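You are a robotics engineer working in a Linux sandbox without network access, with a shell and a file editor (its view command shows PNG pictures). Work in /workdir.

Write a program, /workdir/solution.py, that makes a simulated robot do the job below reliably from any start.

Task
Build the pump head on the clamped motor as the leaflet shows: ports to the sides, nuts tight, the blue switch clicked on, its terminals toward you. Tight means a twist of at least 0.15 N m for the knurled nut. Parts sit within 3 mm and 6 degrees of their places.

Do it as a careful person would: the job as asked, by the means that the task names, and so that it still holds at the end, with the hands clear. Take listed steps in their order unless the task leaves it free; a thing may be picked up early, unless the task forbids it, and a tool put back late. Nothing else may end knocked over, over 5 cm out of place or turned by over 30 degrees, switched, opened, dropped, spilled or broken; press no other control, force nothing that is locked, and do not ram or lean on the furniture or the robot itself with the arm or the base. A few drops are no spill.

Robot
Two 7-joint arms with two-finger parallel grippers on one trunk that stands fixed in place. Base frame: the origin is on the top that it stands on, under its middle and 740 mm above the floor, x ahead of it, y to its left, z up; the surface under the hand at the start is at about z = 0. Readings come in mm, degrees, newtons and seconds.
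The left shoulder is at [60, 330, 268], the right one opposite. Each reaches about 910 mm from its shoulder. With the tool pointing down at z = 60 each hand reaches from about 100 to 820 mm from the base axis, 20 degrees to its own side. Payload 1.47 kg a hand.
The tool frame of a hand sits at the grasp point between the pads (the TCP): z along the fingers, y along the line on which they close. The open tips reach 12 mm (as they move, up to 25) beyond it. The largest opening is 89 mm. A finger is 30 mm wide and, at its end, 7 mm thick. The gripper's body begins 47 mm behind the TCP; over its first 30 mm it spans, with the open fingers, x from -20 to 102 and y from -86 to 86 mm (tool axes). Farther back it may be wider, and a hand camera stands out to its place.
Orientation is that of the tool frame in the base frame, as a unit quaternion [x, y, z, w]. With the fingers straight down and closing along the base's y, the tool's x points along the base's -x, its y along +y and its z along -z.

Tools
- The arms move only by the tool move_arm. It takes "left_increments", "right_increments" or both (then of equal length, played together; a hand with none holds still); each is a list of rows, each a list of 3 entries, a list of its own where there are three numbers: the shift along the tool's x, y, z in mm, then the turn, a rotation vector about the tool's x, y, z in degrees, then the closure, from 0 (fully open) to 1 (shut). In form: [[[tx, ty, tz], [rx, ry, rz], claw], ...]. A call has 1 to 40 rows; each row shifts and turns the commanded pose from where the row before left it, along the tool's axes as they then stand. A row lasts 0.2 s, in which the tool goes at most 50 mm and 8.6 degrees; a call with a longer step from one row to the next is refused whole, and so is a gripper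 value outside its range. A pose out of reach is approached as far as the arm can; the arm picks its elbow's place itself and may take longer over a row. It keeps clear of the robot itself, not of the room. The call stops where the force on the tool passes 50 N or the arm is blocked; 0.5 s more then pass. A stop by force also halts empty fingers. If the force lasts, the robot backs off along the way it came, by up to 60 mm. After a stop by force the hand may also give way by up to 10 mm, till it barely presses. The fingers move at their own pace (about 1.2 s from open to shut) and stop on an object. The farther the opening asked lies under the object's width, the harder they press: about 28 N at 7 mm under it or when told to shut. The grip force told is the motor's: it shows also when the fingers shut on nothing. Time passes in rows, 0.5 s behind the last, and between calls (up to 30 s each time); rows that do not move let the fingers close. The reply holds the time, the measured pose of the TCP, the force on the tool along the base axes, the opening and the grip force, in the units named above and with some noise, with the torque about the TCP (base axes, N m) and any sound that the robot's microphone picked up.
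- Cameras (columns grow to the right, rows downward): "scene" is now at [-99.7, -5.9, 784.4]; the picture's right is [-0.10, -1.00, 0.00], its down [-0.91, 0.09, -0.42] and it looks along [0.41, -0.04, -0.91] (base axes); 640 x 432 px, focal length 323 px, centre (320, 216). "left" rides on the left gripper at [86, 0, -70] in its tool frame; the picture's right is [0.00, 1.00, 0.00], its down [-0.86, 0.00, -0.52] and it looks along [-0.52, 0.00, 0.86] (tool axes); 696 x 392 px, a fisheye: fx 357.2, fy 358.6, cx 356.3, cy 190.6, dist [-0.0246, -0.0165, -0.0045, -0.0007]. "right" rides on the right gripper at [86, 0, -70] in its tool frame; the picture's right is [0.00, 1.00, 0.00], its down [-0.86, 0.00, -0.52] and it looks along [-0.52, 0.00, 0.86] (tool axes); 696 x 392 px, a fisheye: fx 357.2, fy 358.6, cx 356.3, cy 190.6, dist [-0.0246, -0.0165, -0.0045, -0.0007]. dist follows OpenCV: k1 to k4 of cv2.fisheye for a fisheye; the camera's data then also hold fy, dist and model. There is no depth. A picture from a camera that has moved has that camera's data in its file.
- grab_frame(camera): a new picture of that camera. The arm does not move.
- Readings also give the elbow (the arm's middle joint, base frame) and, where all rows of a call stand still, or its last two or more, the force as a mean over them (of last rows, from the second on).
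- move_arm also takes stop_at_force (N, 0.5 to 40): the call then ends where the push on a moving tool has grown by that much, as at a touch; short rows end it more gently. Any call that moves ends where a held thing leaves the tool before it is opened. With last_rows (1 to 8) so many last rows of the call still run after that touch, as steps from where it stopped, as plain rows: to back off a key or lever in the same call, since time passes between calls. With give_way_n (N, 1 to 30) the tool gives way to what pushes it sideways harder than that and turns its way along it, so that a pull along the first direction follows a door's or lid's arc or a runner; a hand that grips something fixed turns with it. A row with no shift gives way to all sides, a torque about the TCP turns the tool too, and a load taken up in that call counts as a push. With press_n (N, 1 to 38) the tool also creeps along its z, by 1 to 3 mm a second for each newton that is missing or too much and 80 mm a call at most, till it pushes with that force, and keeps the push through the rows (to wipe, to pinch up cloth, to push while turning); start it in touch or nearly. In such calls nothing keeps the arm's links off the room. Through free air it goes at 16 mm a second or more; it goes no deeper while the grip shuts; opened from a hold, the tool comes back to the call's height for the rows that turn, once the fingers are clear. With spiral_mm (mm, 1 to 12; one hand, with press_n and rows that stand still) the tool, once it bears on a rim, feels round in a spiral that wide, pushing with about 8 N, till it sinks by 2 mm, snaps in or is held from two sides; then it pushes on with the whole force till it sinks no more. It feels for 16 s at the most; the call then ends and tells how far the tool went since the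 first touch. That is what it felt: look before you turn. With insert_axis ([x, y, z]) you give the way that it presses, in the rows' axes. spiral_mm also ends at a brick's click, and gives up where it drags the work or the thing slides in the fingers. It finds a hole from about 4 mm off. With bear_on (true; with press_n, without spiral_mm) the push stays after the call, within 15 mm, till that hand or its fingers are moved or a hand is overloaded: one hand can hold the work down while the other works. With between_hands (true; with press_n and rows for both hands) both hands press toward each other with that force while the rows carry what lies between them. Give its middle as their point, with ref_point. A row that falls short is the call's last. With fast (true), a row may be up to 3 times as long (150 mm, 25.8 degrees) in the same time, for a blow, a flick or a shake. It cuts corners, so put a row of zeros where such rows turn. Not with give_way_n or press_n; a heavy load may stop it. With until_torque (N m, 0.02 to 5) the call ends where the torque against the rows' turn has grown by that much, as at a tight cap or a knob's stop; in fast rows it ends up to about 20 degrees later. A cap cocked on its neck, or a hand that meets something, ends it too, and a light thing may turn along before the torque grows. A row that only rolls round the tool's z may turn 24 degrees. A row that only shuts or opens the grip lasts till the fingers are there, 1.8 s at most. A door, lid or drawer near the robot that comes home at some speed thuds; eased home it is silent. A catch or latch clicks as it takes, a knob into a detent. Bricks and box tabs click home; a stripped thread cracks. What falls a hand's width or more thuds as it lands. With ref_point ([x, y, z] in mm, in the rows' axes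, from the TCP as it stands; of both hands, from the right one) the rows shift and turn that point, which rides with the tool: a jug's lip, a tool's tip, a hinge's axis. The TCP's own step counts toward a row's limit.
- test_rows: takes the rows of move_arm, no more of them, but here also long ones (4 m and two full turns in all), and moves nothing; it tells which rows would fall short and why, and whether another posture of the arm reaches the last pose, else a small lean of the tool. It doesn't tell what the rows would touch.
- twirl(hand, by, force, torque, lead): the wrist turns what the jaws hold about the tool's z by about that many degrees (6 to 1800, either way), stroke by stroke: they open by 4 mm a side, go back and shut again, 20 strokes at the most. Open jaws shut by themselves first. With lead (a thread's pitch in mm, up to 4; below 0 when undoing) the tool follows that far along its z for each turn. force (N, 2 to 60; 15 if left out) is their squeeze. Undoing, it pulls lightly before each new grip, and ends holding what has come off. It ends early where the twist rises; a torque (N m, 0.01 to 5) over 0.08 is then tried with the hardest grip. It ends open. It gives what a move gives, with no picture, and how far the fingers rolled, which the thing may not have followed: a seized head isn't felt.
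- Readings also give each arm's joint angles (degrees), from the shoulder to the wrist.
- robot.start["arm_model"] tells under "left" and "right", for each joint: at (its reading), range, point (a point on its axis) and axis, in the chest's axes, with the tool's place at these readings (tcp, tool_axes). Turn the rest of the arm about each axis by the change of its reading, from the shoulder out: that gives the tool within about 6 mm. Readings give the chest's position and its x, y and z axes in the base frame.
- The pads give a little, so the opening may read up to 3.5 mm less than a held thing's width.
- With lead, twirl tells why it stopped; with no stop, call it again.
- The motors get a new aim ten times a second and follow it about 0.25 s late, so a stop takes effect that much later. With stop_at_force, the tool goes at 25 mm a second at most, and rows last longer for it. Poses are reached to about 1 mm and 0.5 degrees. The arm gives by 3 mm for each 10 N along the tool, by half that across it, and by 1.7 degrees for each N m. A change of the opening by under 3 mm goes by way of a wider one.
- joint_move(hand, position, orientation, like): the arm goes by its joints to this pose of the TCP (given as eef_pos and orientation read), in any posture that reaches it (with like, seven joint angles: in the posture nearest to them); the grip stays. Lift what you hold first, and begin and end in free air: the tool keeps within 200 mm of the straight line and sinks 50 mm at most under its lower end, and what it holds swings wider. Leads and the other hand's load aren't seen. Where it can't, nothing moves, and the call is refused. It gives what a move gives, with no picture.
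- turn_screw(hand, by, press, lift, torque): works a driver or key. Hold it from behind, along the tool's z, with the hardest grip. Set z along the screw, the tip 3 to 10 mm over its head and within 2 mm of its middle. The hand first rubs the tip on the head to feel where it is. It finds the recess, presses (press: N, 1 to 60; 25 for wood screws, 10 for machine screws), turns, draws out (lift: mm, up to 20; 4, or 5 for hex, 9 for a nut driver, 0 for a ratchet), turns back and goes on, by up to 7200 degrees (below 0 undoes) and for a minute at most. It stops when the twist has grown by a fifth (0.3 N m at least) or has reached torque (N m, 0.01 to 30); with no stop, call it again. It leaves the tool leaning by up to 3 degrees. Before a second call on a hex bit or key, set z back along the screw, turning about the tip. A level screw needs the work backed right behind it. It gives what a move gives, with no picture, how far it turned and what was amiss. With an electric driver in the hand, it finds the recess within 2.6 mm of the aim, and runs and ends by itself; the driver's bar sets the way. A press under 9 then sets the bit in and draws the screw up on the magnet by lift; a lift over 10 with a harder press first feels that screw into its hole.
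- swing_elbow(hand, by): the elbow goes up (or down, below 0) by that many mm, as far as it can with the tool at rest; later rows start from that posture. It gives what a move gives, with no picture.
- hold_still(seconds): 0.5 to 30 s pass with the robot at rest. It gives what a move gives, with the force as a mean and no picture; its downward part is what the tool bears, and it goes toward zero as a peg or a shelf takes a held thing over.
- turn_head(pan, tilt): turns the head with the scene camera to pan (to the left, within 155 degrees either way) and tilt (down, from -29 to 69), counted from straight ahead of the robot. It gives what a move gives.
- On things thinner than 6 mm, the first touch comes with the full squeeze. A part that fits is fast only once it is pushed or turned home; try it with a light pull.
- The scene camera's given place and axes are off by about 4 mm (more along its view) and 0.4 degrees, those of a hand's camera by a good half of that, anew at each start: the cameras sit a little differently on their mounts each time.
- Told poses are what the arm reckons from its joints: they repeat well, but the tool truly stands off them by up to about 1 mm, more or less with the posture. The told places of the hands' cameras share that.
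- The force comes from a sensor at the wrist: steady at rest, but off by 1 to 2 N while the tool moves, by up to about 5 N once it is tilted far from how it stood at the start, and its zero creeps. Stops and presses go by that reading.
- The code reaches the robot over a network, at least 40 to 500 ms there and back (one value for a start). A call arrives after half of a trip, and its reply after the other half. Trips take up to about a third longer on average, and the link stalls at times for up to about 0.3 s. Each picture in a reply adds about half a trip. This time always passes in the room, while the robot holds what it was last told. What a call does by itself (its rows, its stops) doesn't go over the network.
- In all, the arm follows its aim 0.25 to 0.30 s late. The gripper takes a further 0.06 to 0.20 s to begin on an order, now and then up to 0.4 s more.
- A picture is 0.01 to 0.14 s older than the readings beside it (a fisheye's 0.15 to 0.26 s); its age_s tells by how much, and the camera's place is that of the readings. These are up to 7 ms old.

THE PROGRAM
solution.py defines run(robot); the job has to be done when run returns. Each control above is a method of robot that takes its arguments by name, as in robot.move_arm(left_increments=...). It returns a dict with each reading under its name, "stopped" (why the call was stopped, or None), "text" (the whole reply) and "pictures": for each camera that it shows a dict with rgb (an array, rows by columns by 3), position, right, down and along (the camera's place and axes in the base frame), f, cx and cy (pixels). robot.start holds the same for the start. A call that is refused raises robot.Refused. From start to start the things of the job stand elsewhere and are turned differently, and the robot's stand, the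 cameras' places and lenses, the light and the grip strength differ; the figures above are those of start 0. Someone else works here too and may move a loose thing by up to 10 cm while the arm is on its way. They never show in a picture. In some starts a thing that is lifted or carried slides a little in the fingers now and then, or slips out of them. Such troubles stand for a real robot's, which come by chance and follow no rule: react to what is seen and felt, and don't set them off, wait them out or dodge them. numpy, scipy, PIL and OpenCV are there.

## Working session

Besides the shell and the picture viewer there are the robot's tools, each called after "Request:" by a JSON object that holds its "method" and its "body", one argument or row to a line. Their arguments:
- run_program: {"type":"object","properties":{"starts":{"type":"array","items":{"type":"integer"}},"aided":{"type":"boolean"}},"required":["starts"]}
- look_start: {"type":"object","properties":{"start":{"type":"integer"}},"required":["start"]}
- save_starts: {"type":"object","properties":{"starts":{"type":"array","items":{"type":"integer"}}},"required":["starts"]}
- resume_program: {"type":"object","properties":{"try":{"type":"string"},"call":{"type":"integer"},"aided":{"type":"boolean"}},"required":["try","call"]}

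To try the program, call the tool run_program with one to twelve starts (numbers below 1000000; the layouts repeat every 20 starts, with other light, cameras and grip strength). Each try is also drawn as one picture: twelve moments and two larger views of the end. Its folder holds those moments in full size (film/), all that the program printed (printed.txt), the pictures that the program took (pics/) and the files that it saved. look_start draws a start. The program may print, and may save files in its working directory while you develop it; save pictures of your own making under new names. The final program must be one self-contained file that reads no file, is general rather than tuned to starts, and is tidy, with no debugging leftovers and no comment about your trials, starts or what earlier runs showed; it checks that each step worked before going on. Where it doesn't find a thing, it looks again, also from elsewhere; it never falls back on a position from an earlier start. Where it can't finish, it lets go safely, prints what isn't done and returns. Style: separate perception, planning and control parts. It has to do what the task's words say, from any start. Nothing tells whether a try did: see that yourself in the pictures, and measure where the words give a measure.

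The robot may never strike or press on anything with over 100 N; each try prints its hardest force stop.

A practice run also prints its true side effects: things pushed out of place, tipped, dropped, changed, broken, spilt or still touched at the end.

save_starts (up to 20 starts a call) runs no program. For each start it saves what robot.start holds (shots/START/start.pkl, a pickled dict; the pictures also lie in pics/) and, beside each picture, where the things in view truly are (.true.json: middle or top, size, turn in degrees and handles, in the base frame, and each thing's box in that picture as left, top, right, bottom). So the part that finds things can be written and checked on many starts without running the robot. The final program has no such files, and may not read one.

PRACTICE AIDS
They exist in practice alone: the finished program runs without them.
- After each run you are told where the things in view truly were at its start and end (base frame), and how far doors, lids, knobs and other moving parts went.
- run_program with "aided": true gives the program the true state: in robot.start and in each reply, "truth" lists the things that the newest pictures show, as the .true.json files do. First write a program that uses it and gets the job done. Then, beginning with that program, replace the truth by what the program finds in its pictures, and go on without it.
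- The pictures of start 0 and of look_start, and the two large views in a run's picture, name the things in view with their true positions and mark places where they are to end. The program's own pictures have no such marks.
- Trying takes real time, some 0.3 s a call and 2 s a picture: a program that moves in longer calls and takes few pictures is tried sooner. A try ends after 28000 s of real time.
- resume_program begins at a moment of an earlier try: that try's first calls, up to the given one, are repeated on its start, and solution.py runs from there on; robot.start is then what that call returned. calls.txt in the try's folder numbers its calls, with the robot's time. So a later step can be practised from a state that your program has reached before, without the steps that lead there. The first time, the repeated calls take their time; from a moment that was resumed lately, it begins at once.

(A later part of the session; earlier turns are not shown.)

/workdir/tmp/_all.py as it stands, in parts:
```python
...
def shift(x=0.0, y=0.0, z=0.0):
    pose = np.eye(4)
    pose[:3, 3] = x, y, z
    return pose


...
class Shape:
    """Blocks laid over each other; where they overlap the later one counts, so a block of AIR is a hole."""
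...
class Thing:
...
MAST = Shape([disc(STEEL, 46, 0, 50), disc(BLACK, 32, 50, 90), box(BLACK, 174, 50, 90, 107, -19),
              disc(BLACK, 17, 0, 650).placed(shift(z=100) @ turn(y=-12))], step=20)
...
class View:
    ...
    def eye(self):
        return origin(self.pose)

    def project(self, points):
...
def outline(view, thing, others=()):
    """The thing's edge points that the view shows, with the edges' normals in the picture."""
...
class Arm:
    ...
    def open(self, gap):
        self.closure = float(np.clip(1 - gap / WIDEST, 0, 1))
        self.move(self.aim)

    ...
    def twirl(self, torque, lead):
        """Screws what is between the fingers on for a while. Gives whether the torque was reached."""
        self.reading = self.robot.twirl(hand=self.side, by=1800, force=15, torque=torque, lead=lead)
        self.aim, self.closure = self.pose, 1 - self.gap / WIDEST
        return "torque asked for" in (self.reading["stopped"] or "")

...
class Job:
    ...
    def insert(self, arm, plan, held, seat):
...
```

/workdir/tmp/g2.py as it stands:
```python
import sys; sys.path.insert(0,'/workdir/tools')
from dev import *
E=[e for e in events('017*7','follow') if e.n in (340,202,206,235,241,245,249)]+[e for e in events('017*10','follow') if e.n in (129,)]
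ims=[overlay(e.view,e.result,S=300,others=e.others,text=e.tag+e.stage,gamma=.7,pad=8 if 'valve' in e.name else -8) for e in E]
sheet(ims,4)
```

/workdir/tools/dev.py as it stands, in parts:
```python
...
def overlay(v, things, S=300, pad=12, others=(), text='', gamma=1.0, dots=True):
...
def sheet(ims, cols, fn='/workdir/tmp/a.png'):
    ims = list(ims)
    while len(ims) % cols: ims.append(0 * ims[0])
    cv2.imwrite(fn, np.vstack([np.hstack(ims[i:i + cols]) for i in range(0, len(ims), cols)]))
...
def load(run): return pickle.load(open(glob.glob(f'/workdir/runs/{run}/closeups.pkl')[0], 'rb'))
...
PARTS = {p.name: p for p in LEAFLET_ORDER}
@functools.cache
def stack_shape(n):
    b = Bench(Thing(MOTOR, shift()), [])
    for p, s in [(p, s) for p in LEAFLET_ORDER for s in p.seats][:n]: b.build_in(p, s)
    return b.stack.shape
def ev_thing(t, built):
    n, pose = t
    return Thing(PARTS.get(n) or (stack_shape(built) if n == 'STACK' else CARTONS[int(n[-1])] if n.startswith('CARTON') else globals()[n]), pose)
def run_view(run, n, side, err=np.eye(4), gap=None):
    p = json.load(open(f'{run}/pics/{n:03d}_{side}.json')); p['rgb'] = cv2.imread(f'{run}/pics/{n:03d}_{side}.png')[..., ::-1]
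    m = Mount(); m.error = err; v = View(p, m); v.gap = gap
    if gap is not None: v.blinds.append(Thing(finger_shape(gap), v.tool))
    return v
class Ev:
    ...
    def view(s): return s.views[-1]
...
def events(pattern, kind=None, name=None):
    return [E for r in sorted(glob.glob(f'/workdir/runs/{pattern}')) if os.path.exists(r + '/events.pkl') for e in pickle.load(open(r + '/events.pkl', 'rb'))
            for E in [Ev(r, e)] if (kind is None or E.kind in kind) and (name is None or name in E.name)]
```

View /workdir/tmp/a.png

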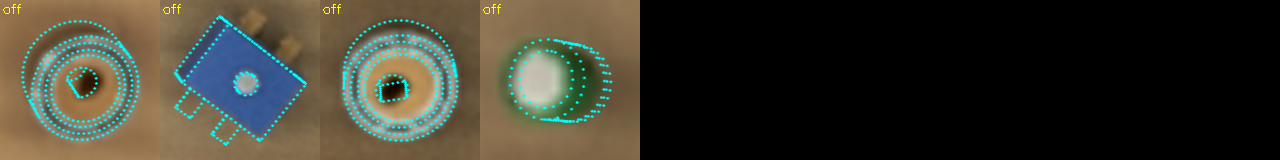

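```bash
cd /workdir && python3 - <<'E'
s=open('tools/dev.py').read()
s=s.replace('''def run_view(run, n, side, err=np.eye(4), gap=None):
    p = json.load(open(f'{run}/pics/{n:03d}_{side}.json')); p['rgb'] = cv2.imread(f'{run}/pics/{n:03d}_{side}.png')[..., ::-1]''','''@functools.cache
def run_pics(run):
    calls = [int(l.split()[0]) for l in open(run + '/calls.txt') if 'grab_frame' in l]
    files = sorted((f[:-4] for f in glob.glob(run + '/pics/*.png') if '/000_' not in f), key=lambda f: int(f.split('/')[-1].split('_')[0]))
    return dict(zip(calls, files))
def run_view(run, n, side, err=np.eye(4), gap=None):
    f = run_pics(run)[n - 1]; p = json.load(open(f + '.json')); p['rgb'] = cv2.imread(f + '.png')[..., ::-1]''')
open('tools/dev.py','w').write(s)
E
rm tmp/a.png; export OMP_NUM_THREADS=1; python3 tmp/g2.py
```

```text
(no output)
```

View /workdir/tmp/a.png

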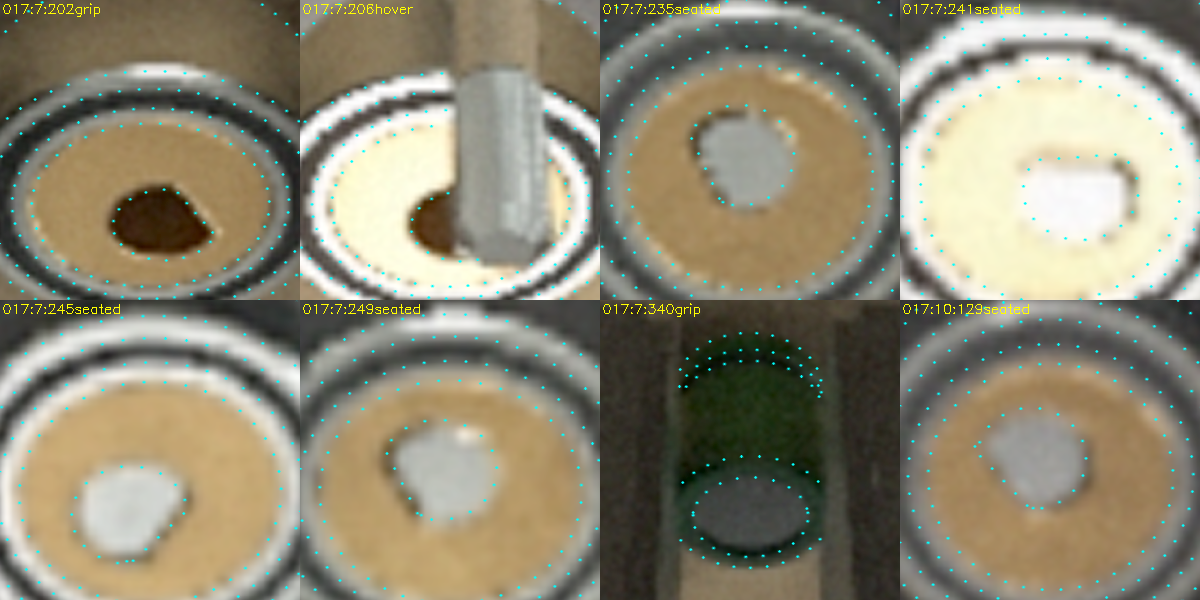

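```bash
cd /workdir
cat > tmp/g2.py <<'E'
import sys; sys.path.insert(0,'/workdir/tools')
from dev import *
E=[e for e in events('017*7',('follow','identify')) if e.n in (335,344,352,369)]
ims=[overlay(e.view,e.result,S=300,others=e.others,text=e.tag+e.stage,gamma=.6,pad=5) for e in E]
for e in events('017*t0','identify')[:3]:
    B=Thing(Shape([MAST.blocks[2],MAST.blocks[0]],4),shift())
    im=np.ascontiguousarray(e.view.rgb[...,::-1]); im=(255*(im/255)**.6).astype(np.uint8)
    for p in e.view.project(outline(e.view,B)[0]): cv2.circle(im,(int(p[0]),int(p[1])),1,(255,255,0),-1)
    cv2.imwrite(f'tmp/b{e.n}.png',im); print(e.n)
sheet(ims,4); a=cv2.imread('tmp/a.png'); b=np.hstack([cv2.imread(f'tmp/b{n}.png') for n in (117,131)]); cv2.imwrite('tmp/a.png',np.vstack([a,cv2.resize(b,(1200,338),interpolation=cv2.INTER_AREA)]))
E
export OMP_NUM_THREADS=1; python3 tmp/g2.py; grep "cam.*TRUE.*106.0" runs/017_start10/log.txt | sed 's/\(^ *[0-9]*\).*TRUE.*yaw/\1/' | awk '{printf "%s:%s ",$1,$2}'; grep -c . runs/017_start10/log.txt; grep -E "PLAN|MISH" runs/017_start10/log.txt | sed -n '4,12p' | cut -c1-170
```

```text
108
117
131
129:-3.0 135:-3.0 139:-3.0 143:-3.0 149:-3.0 158:-3.0 164:-3.0 245:-5.0 251:-5.0 255:-5.0 259:-5.0 265:-5.0 272:-5.0 281:-5.0 286:-5.0 291:-5.0 296:-5.0 307:-5.0 314:-5.0 319:-5.0 324:-5.0 329:-5.0 336:-5.0 343:-5.0 348:-5.0 353:-5.0 359:-5.0 366:-5.0 381:-5.0 388:-5.0 394:-5.0 399:-5.0 406:-5.0 413:-5.0 420:-5.0 429:-5.0 434:-5.0 439:-5.0 445:-4.0 478:-8.0 484:-8.0 488:-8.0 492:-8.0 498:-8.0 507:-8.0 512:-8.0 519:-8.0 526:-8.0 531:-8.0 538:-8.0 545:-8.0 552:-8.0 564:-8.0 577:-8.0 570
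 153  297.3 PLAN cam bearing [ 299.4 -154.2  110. ] tilt 180 right REGRASP w 30 [285.  34. 131.  42.  -0. -65.] > [284.  -6.  31.  76.  -0.  25.]
 172  331.6 PLAN cam bearing [ 693.3 -798.3   15.1] tilt 90 right REGRASP w 12 [785. -36.  31. 156.  -0.  25.] > [331. -19.  31.  79.  -0.  25.]
 193  373.5 PLAN cam bearing [ 692.  -596.    15.1] tilt 90 right REGRASP w 30 [686. -23.  38. -54.  -0.  -0.] > [330. -20.  38. -80.  -0.  -0.]
 206  401.6 PLAN cam bearing [ 335.4 -380.5   15.1] tilt 90 right REGRASP w 30 [283.  -7.  31.  77.  -0.  25.] > [278. -13.  26.  83.  -0. -65.]
 225  437.3 PLAN cam bearing [ 332.5 -381.6    6. ] tilt 0 right mount w 30 [274. -12.  28.  68.  -0.  -0.] > [291.  36. 134.  24.  -0.  -0.]
 267  519.1 PLAN cam bearing [ 297.7 -155.8  110. ] tilt 180 left REGRASP w 30 [542. -62. 132. -97.  -0. -60.] > [434. -33.  31. -77.  -0.  30.]
 276  555.0 PLAN cam bearing [ 299.4 -152.4  110. ] tilt 180 right REGRASP w 30 [300.  40. 131. -99.  -0. -65.] > [284. -14.  31. -76.  -0.  25.]
 283  566.6 PLAN cam bearing [ 299.3 -153.2  110. ] tilt 0 right REGRASP w 30 [306.  34. 132. -50.  -0.   5.] > [283. -13.  28. -77.  -0.   5.]
 288  575.3 PLAN cam bearing [ 322.7 -134.3  119.1] tilt 90 right REGRASP w 30 [342.  38. 140.  25.  -0.  10.] > [283.  -7.  36.  77.  -0.  10.]
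```

View /workdir/tmp/a.png

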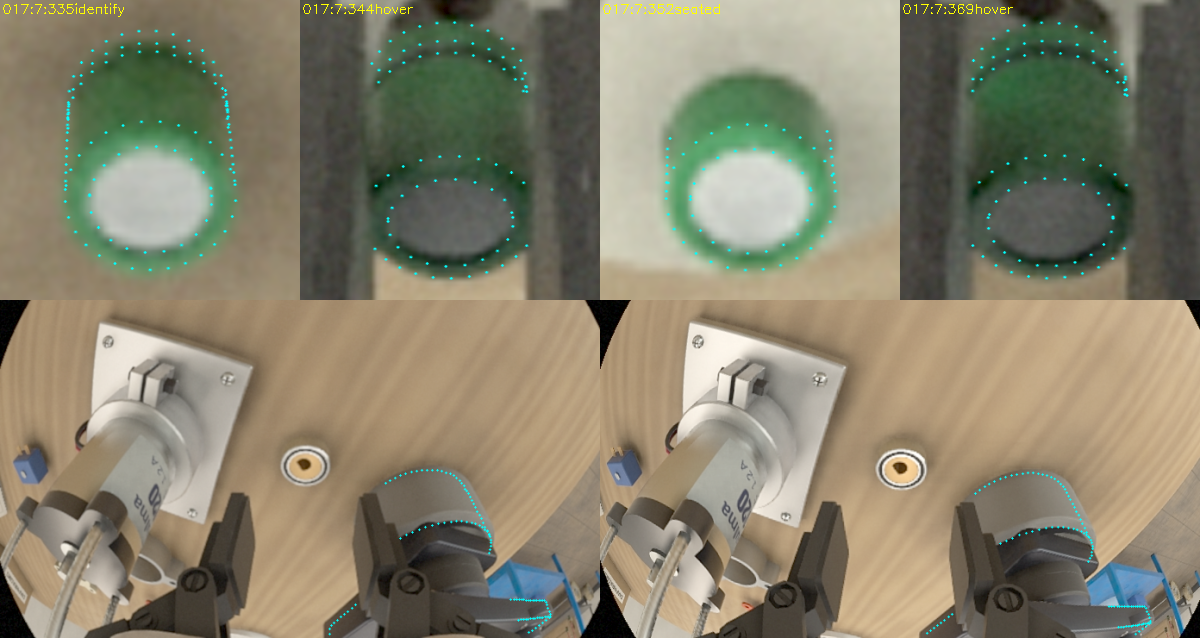

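```bash
cd /workdir && wc -l src/*.py tools/*.py
```

```text
    83 src/a_geometry.py
   346 src/b_shapes.py
   206 src/c_perception.py
   196 src/d_finding.py
    63 src/e_bench.py
   300 src/f_planning.py
   118 src/g_control.py
   264 src/h_job.py
    72 tools/dev.py
    91 tools/geo.py
    18 tools/t_col.py
    28 tools/t_dims.py
    10 tools/t_fix.py
    15 tools/t_leaf.py
    12 tools/t_mos.py
    10 tools/t_motor.py
    43 tools/t_plan.py
    36 tools/t_spot.py
    84 tools/z_dev.py
  1995 total
```

```bash
cd /workdir && cat src/a_geometry.py src/b_shapes.py
```

```text
"""Builds the pump head on the clamped motor, in the order of the leaflet.

Sections: geometry, shapes, perception, planning, control, the job.
Lengths are in mm and angles in degrees. A pose is a 4 x 4 matrix, in the base frame unless said otherwise.
"""
from dataclasses import dataclass, replace
from functools import cache, cached_property
from itertools import chain, islice, product

import cv2
import numpy as np
from numpy.linalg import inv, norm
from scipy.spatial.transform import Rotation


# ======================================================================================================
# Geometry
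# ======================================================================================================

def shift(x=0.0, y=0.0, z=0.0):
    pose = np.eye(4)
    pose[:3, 3] = x, y, z
    return pose


def turn(x=0.0, y=0.0, z=0.0):
    """The pose turned by this rotation vector."""
    pose = np.eye(4)
    pose[:3, :3] = cv2.Rodrigues(np.radians([x, y, z]))[0]
    return pose


def rotation_vector(pose):
    return Rotation.from_matrix(pose[:3, :3]).as_rotvec(degrees=True)


def origin(pose):
    return pose[:3, 3]


def about(point, motion):
    """The motion with its turn taken about this point."""
    return shift(*point) @ motion @ shift(*-point)


def angle_between(pose, other):
    return np.degrees(np.arccos(np.clip(((pose[:3, :3] * other[:3, :3]).sum() - 1) / 2, -1, 1)))


def transform(pose, points):
    return np.asarray(points, float) @ pose[:3, :3].T + origin(pose)


def normalised(vectors):
    return vectors / (norm(vectors, axis=-1, keepdims=True) + 1e-12)


def bearing(vector):
    return np.degrees(np.arctan2(vector[1], vector[0]))


def tilt(pose):
    return np.degrees(np.arccos(np.clip(pose[2, 2], -1, 1)))


def ramp(values, none, full):
    return np.clip((values - none) / (full - none), 0, 1)


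def wrap(angle, period=360):
    return (angle + period / 2) % period - period / 2


def span(reach, step):
    """Evenly spaced values from -reach to reach, with zero among them."""
    count = int(np.ceil(reach / step))
    return np.linspace(-reach, reach, 2 * count + 1)


def grid(*axes):
    return np.stack(np.meshgrid(*axes, indexing="ij"), -1).reshape(-1, len(axes)).astype(float)


# ======================================================================================================
# Shapes
# ======================================================================================================

AIR, STEEL, BLACK, PALE, BRASS, RED, MAROON, GREEN, BLUE, CARD = range(10)
THIRDS = (0, 120, 240)
STUD_CIRCLE = 35.0
STUD_TOP = 169.5


@dataclass
class Block:
    """A box, or a cylinder about its z, with its middle at the pose."""
    pose: np.ndarray
    half: tuple
    round: bool
    colour: int

    def placed(self, pose):
        return Block(pose @ self.pose, self.half, self.round, self.colour)

    def edges(self, step):
        """Rows of (point, tangent, normal of one face, normal of the other face).

        On a cylinder's side, which has an edge only where the sight grazes it, the second normal is zero.
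        """
        axes, rows = np.eye(3), []

        def along(half):
            count = int(np.ceil(2 * half / step))
            return half * ((2 * np.arange(count) + 1) / count - 1)

        if self.round:
            radius, _, height = self.half
            for angle in np.linspace(0, 360, max(12, int(2 * np.pi * radius / step)), endpoint=False):
                out, tangent, up = turn(z=angle)[:3, :3].T
                rows += [(radius * out + end * height * up, tangent, out, end * up) for end in (1, -1)]
            for angle in range(0, 360, 8):
                out, _, up = turn(z=angle)[:3, :3].T
                rows += [(radius * out + z * up, up, out, 0 * up) for z in along(height)]
        else:
            for i, s, t in product(range(3), (1, -1), (1, -1)):
                one, other = s * axes[i - 1], t * axes[i - 2]
                rows += [((one + other) * self.half + d * axes[i], axes[i], one, other) for d in along(self.half[i])]
        rows = np.array(rows) @ self.pose[:3, :3].T
        rows[:, 0] += origin(self.pose)
        return rows


def disc(colour, radius, low, high, x=0.0, y=0.0):
    return Block(shift(x, y, (low + high) / 2), (radius, radius, (high - low) / 2), True, colour)


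def box(colour, length, width, low, high, x=0.0, y=0.0):
    return Block(shift(x, y, (low + high) / 2), (length / 2, width / 2, (high - low) / 2), False, colour)


def thrice(*blocks):
    return [block.placed(turn(z=angle)) for block in blocks for angle in THIRDS]


def trefoil(colour, low, high, pierced=True):
    """The outline that all layers of the head share: a disc with three ears."""
    return [disc(colour, 27, low, high)] + thrice(
        box(colour, 11, 15, low, high, STUD_CIRCLE - 5.5), disc(colour, 7.5, low, high, STUD_CIRCLE),
        disc(AIR if pierced else colour, 3.05, low, high, STUD_CIRCLE))


class Shape:
    """Blocks laid over each other; where they overlap the later one counts, so a block of AIR is a hole."""

    def __init__(self, blocks, step):
        self.blocks, self.step = blocks, step
        self.to_block = inv(np.array([block.pose for block in blocks]))
        self.half = np.array([block.half for block in blocks])
        self.round = np.array([block.round for block in blocks])
        self.colours = np.array([block.colour for block in blocks])

    def _in_blocks(self, points):
        flat = np.asarray(points) @ self.to_block[:, :3, :3].reshape(-1, 3).T
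        return flat.reshape(*flat.shape[:-1], len(self.blocks), 3) + self.to_block[:, :3, 3]

    def _distances(self, points):
        local = self._in_blocks(points)
        beyond = abs(local) - self.half
        radial = np.hypot(local[..., 0], local[..., 1]) - self.half[:, 0]
        beyond[..., 0] = np.where(self.round, radial, beyond[..., 0])
        beyond[..., self.round, 1] = -1e6
        return norm(np.maximum(beyond, 0), axis=-1) + np.minimum(beyond.max(-1), 0)

    def _topmost(self, inside):
        return np.where(inside.any(-1), self.colours[::-1][inside[..., ::-1].argmax(-1)], AIR)

    def distance(self, points):
        """How far the points are from the shape, with its holes taken as filled."""
        return self._distances(points)[..., self.colours != AIR].min(-1)

    def colour_at(self, points):
        return self._topmost(self._distances(points) < 0)

    def first_hit(self, eye, points):
        """The colour that each sight line from the eye meets first on its way to a point, or AIR."""
        start = self._in_blocks(eye)
        way = self._in_blocks(points) - start + 1e-9
        one, other = (-self.half - start) / way, (self.half - start) / way
        enter, leave = np.minimum(one, other).max(-1), np.maximum(one, other).min(-1)
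        square = (way[..., :2] ** 2).sum(-1)
        nearest = -(way[..., :2] * start[:, :2]).sum(-1) / square
        chord = np.sqrt(np.maximum(nearest ** 2 - ((start[:, :2] ** 2).sum(-1) - self.half[:, 0] ** 2) / square, 0))
        enter = np.where(self.round, np.maximum(enter, nearest - chord), enter).clip(0, None)
        leave = np.where(self.round, np.minimum(leave, nearest + chord), leave).clip(None, 1)
        met = enter < leave
        stops = np.sort(np.where(np.hstack([met, met]), np.hstack([enter, leave]), 2), axis=1)
        stops = stops[:, :2 * met.sum(1).max(initial=1), None] + 1e-7
        colours = self._topmost((enter[:, None] < stops) & (stops < leave[:, None]))
        return colours[np.arange(len(colours)), (colours != AIR).argmax(1)]

    @cached_property
    def edges(self):
        """The blocks' edges that lie on the surface and part two faces or two colours."""
        rows = np.vstack([block.edges(self.step) for block in self.blocks])
        point, _, one, other = rows.transpose(1, 0, 2)
        corners = np.array([one + other, one - other, -one - other, other - one])
        a, b, c, d = around = self.colour_at(point + 0.2 * corners)
        smooth = ((a == b) & (c == d)) | ((a == d) & (b == c))
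        side = ~other.any(axis=1)
        keep = np.where(side, (a == AIR) & (c != AIR), (around == AIR).any(0) & ~smooth)
        outward = normalised((corners * (around == AIR)[..., None]).sum(0))
        return point[keep], rows[keep, 1], outward[keep], side[keep]

    @cached_property
    def hull(self):
        """Some points of the surface that reach farthest out, all round."""
        points = self.edges[0]
        return points[np.unique((points @ grid(*[span(3, 1)] * 3).T).argmax(0))]

    @cached_property
    def middle(self):
        return np.array([0, 0, (self.hull[:, 2].min() + self.hull[:, 2].max()) / 2])

    @cached_property
    def radius(self):
        return norm(self.hull - self.middle, axis=1).max()

    def cover(self, radii):
        """How much of each circle round its axis the shape covers, seen from above."""
        points = np.array([transform(turn(z=angle), np.outer(radii, [1, 0, 0])) for angle in range(0, 360, 11)])
        return (self.first_hit(np.array([0, 0, 1e4]), points.reshape(-1, 3)) != AIR).reshape(-1, len(radii)).mean(0)


@dataclass(eq=False)
class Thing:
    shape: Shape
    pose: np.ndarray

    @cached_property
    def middle(self):
        return transform(self.pose, self.shape.middle)

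    @cached_property
    def hull(self):
        return transform(self.pose, self.shape.hull)

    @property
    def foot(self):
        """The point under the middle, on the level on which it lies."""
        return np.array([*self.middle[:2], self.hull[:, 2].min()])

    @property
    def upright(self):
        return tilt(self.pose) < 10

    def moved(self, motion):
        return Thing(self.shape, motion @ self.pose)

    def distance(self, points):
        return self.shape.distance(transform(inv(self.pose), points))

    def first_hit(self, eye, points):
        local = inv(self.pose)
        return self.shape.first_hit(transform(local, eye), transform(local, points))

    def turned_like(self, other):
        """The same part, its frame turned as near to the other's as its symmetry allows."""
        relative = inv(self.pose) @ other.pose
        angle = bearing([relative[0, 0] + relative[1, 1], relative[1, 0] - relative[0, 1]])
        left_over = wrap(angle, self.shape.period) if self.shape.period else 0
        return Thing(self.shape, self.pose @ turn(z=angle - left_over))

    def matches(self, other, distance, angle):
        return (norm(self.middle - other.middle) < distance
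                and angle_between(self.turned_like(other).pose, other.pose) < angle)


@dataclass
class Pinch:
    """Two opposite flanks of a part. The pose lies between them, its y across.

    patch: how far the flanks reach along the pose's x and z.
    """
    pose: np.ndarray
    width: float
    patch: tuple


def across(width, low, high, angle=90, off_axis=0.0, length=0.0):
    pose = turn(z=angle) @ shift(off_axis, 0, (low + high) / 2) @ turn(z=-90)
    return Pinch(pose, width, (length / 2, (high - low) / 2))


def end_to_end(height, radius):
    return Pinch(shift(z=height / 2) @ turn(x=90), height, (radius, radius))


class Part(Shape):
    """A part of the pump. Its frame is under its middle, and is turned like the motor's once it is in place.

    tints: the colours to look for; seats: where it belongs, in the motor's frame;
    period: the turn after which it looks the same (0: round); rests: rotation vectors of the other ways it may lie;
    pinches: how it is held to be built in; handles: further pinches, to move it on the table;
    tip: the fingertips' height on it; asides: how far the fingers' middle may stand beside the pinch;
    entry: the height over the seat at which it begins to be guided;
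    loose_at: the height over the seat at which the fingers meet the part below, so that it is let go there.
    """

    def __init__(self, name, tints, blocks, *, step, seats, period, rests, pinches, handles, tip, asides, entry,
                 loose_at=0):
        super().__init__(blocks, step)
        self.name, self.tints, self.seats, self.period = name, tints, seats, period
        self.rests = [turn(*vector) for vector in [(0, 0, 0), *rests]]
        self.symmetries = [turn(z=angle) for angle in range(0, 360, period or 15)]
        self.pinches, self.handles, self.tip, self.asides, self.entry = pinches, handles, tip, asides, entry
        self.loose_at = loose_at


OVER, SIDE, ON_RIM = (180, 0, 0), (0, 90, 0), (0, -90, 0)


def layer(name, colour, blocks, seat, *, rim, tip, rests, period=120):
    ears = range(0, period, 120)
    return Part(name, [colour], blocks, step=2.5, seats=[shift(z=seat)], period=period, rests=rests,
                pinches=[across(69.5, *rim, angle, 7.75) for angle in ears],
                handles=[across(54, *rim, angle + 90) for angle in ears],
                tip=tip, asides=(0, 7, -7), entry=STUD_TOP - seat - rim[0], loose_at=max(0, rim[0] - tip + 2))


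CAM = Part(
    "cam bearing", [STEEL, BRASS],
    [disc(STEEL, 15.1, 0, 12), disc(BLACK, 13.3, 11.5, 12), disc(STEEL, 11.3, 11.5, 12), disc(BRASS, 9.7, 0, 12),
     disc(AIR, 4.3, 0, 12, 0, 2.3), box(BRASS, 2, 7, 0, 12, -3.9, 2.3)],
    step=1.5, seats=[shift(0, -2.3, 106)], period=360, rests=[OVER, SIDE],
    pinches=[across(30, 0, 12, angle) for angle in (30, 90, 150)], handles=[end_to_end(12, 9)],
    tip=3, asides=(8, -8), entry=11.5)
HOUSING = layer(
    "drive housing", STEEL, trefoil(STEEL, 0, 24) + [disc(AIR, 23.3, 0, 24)],
    104, rim=(0, 24), tip=8, rests=[ON_RIM])
DIAPHRAGM = layer(
    "diaphragm", RED, trefoil(RED, 9, 12) + thrice(disc(PALE, 7.5, 0, 9, -13), disc(MAROON, 9.5, 11, 12, -13)),
    119, rim=(9, 12), tip=5, rests=[OVER])
PLATE = layer(
    "valve plate", PALE, trefoil(PALE, 0, 12) + thrice(disc(AIR, 7.45, 4, 12, -15), disc(AIR, 3.4, 0, 4, -15)),
    131, rim=(0, 12), tip=3, rests=[OVER, ON_RIM])
VALVE = Part(
    "check valve", [GREEN],
    [disc(GREEN, 7, 0.7, 17.5), disc(BLACK, 7, 3.2, 4.8), disc(BLACK, 4, 0, 1), disc(PALE, 5, 17, 18)],
    step=1.5, seats=[turn(z=angle) @ shift(-15, 0, 135) for angle in THIRDS], period=0, rests=[OVER, SIDE],
    pinches=[across(14, 1, 17.5)], handles=[end_to_end(18, 4)], tip=10.5, asides=(4, -4), entry=8)
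COVER = layer(
    "head cover", BLACK,
    [block.placed(shift(z=10) @ turn(x=90)) for block in (disc(BRASS, 3.8, -48, 48), disc(BLACK, 6, -33, 33))]
    + trefoil(BLACK, 0, 18) + [disc(AIR, 23.3, 0, 12), box(BLACK, 24, 30, 18, 24), box(AIR, 14.8, 21, 18, 24)],
    143, rim=(0, 18), tip=4, period=360,
    rests=[OVER] + [rotation_vector(turn(*ON_RIM) @ turn(z=angle)) for angle in THIRDS])
NUT = Part(
    "knurled nut", [BRASS],
    [disc(BRASS, 6, 0, 1.5), disc(BRASS, 5, 1.5, 9), disc(BRASS, 9.5, 9, 21), disc(AIR, 2.7, 0, 21)],
    step=1.5, seats=[turn(z=angle) @ shift(STUD_CIRCLE, 0, 161) for angle in THIRDS], period=0,
    rests=[OVER, SIDE, (0, 67, 0)], pinches=[across(19.5, 9, 21)], handles=[end_to_end(21, 5)],
    tip=11, asides=(0,), entry=8.5)
SWITCH = Part(
    "pressure switch", [BLUE],
    [box(PALE, 14, 20, 0, 6), box(BLUE, 25.7, 33.7, 6, 25.2), disc(STEEL, 3.7, 25.2, 28),
     box(BRASS, 9.2, 6.3, 14.7, 15.5, -17.4, 8), box(BRASS, 9.2, 6.3, 14.7, 15.5, -17.4, -8)],
    step=2, seats=[shift(z=161)], period=360, rests=[OVER, SIDE, (90, 0, 0), (-90, 0, 0), (0, -130, 0), (0, -45, 0)],
    pinches=[across(34, 7, 25, length=22)], handles=[end_to_end(28, 3)], tip=10, asides=(10, -10), entry=6)
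LEAFLET_ORDER = (CAM, HOUSING, DIAPHRAGM, PLATE, VALVE, COVER, NUT, SWITCH)

MOTOR = Shape(
    [box(STEEL, 99.6, 129.6, 0, 8), disc(STEEL, 37, 8, 28), box(STEEL, 22, 18, 8, 28, 0, -43), disc(STEEL, 27, 28, 96)]
    + trefoil(BLACK, 96, 104, pierced=False) + thrice(disc(STEEL, 2.5, 104, STUD_TOP, STUD_CIRCLE))
    + [disc(STEEL, 8, 104, 106), disc(STEEL, 4, 106, 117.5), box(AIR, 2, 8, 106, 117.5, -3.6)], step=3)
LEAFLET = Shape([box(PALE, 1, 420, 0, 304).placed(turn(y=30))], step=12)
CARTONS = (Shape([box(CARD, 110, 160, 0, 80)], step=8), Shape([box(CARD, 90, 130, 0, 60)], step=8))

ARM_BASES = {"left": np.array([60.0, 330, 0]), "right": np.array([60.0, -330, 0])}
ARM_FOOT = Shape([disc(PALE, 65, 0, 10), disc(PALE, 48, 10, 300), box(PALE, 60, 40, 0, 50, -70)], step=20)
PARKED_ARM = Shape([disc(PALE, 105, 190, 700), box(PALE, 400, 140, 290, 700, 200)], step=50)
MAST = Shape([disc(STEEL, 46, 0, 50), disc(BLACK, 32, 50, 90), box(BLACK, 174, 50, 90, 107, -19),
              disc(BLACK, 17, 0, 650).placed(shift(z=100) @ turn(y=-12))], step=20)
ROBOT_STAND = [Thing(MAST, shift()), *(Thing(ARM_FOOT, shift(*base)) for base in ARM_BASES.values())]
SHOULDER_HEIGHT, UPPER_ARM, FOREARM, WRIST_OFFSET, HAND_LENGTH = 268, 298, 351, 76, 247
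WIDEST = 88.7
CAMERA_IN_TOOL = shift(85.7, 0, -70.1) @ turn(y=-31.17) @ turn(z=90)


def tip_reach(gap):
    """How far the fingertips stand beyond the TCP at this opening."""
    return np.sqrt(55 ** 2 - ((gap - 18) / 2) ** 2) - 29.8


def finger_shape(gap):
    """The fingers as far as the hand's own camera sees them."""
    tip = tip_reach(gap)
    finger = box(BLACK, 32, 11, tip - 50, tip + 1, 0, gap / 2 + 5), box(BLACK, 36, 40, -75, tip - 37, 0, gap / 2 + 20)
    return Shape([block.placed(turn(z=angle)) for block in finger for angle in (0, 180)], step=20)


@cache
def hand_spheres(gap):
    """The hand as rows of (x, y, z, radius) in the tool's frame."""
    tip, pad = tip_reach(gap), gap / 2
    finger = np.vstack([
        grid(span(11.5, 4.6), [pad + 3.5], tip - np.arange(3.5, 45, 6), [3.5]),
        grid([-14, 14], [pad + 1, pad + 6], [tip - 1], [1]),
        grid([-5, 5], [pad + 8], tip - np.array([17, 25, 33]), [4]),
        *(grid([-12, 0, 12], [pad + out], [tip - back], [8]) for out, back in ((11, 46), (19, 54), (27, 62), (33, 75))),
        [(0, 25, -102, 30), (0, 15, -130, 38)]])
    middle = [(0, 0, -72, 20), (*origin(CAMERA_IN_TOOL), 23), (62, 0, -92, 12), (0, 0, -170, 46), (0, 0, -215, 48)]
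    return np.vstack([finger, finger * [1, -1, 1, 1], middle])


def arm_spheres(side, tool, gap, held=None):
    """The hand, what it holds (in the tool's frame) and the forearm as rows of (x, y, z, radius)."""
    hand = hand_spheres(gap)
    if held:
        hand = np.vstack([hand, np.pad(held.hull, ((0, 0), (0, 1)))])
    base, axis, flange = ARM_BASES[side], tool[:3, 2], transform(tool, [0, 0, -HAND_LENGTH])
    wrist = flange + WRIST_OFFSET * normalised(np.cross(axis, np.cross(base - flange, axis)))
    to_shoulder = base + [0, 0, SHOULDER_HEIGHT] - wrist
    cosine = min(1, (FOREARM ** 2 + to_shoulder @ to_shoulder - UPPER_ARM ** 2) / (2 * FOREARM * norm(to_shoulder)))
    upward = np.cross(to_shoulder, np.cross([0, 0, 1], to_shoulder))
    to_elbow = cosine * normalised(to_shoulder) + np.sqrt(1 - cosine ** 2) * normalised(upward)
    forearm = [(*(wrist + length * to_elbow), 50) for length in (0, 60, 120, 180)]
    return np.vstack([np.column_stack([transform(tool, hand[:, :3]), hand[:, 3]]), forearm])
```

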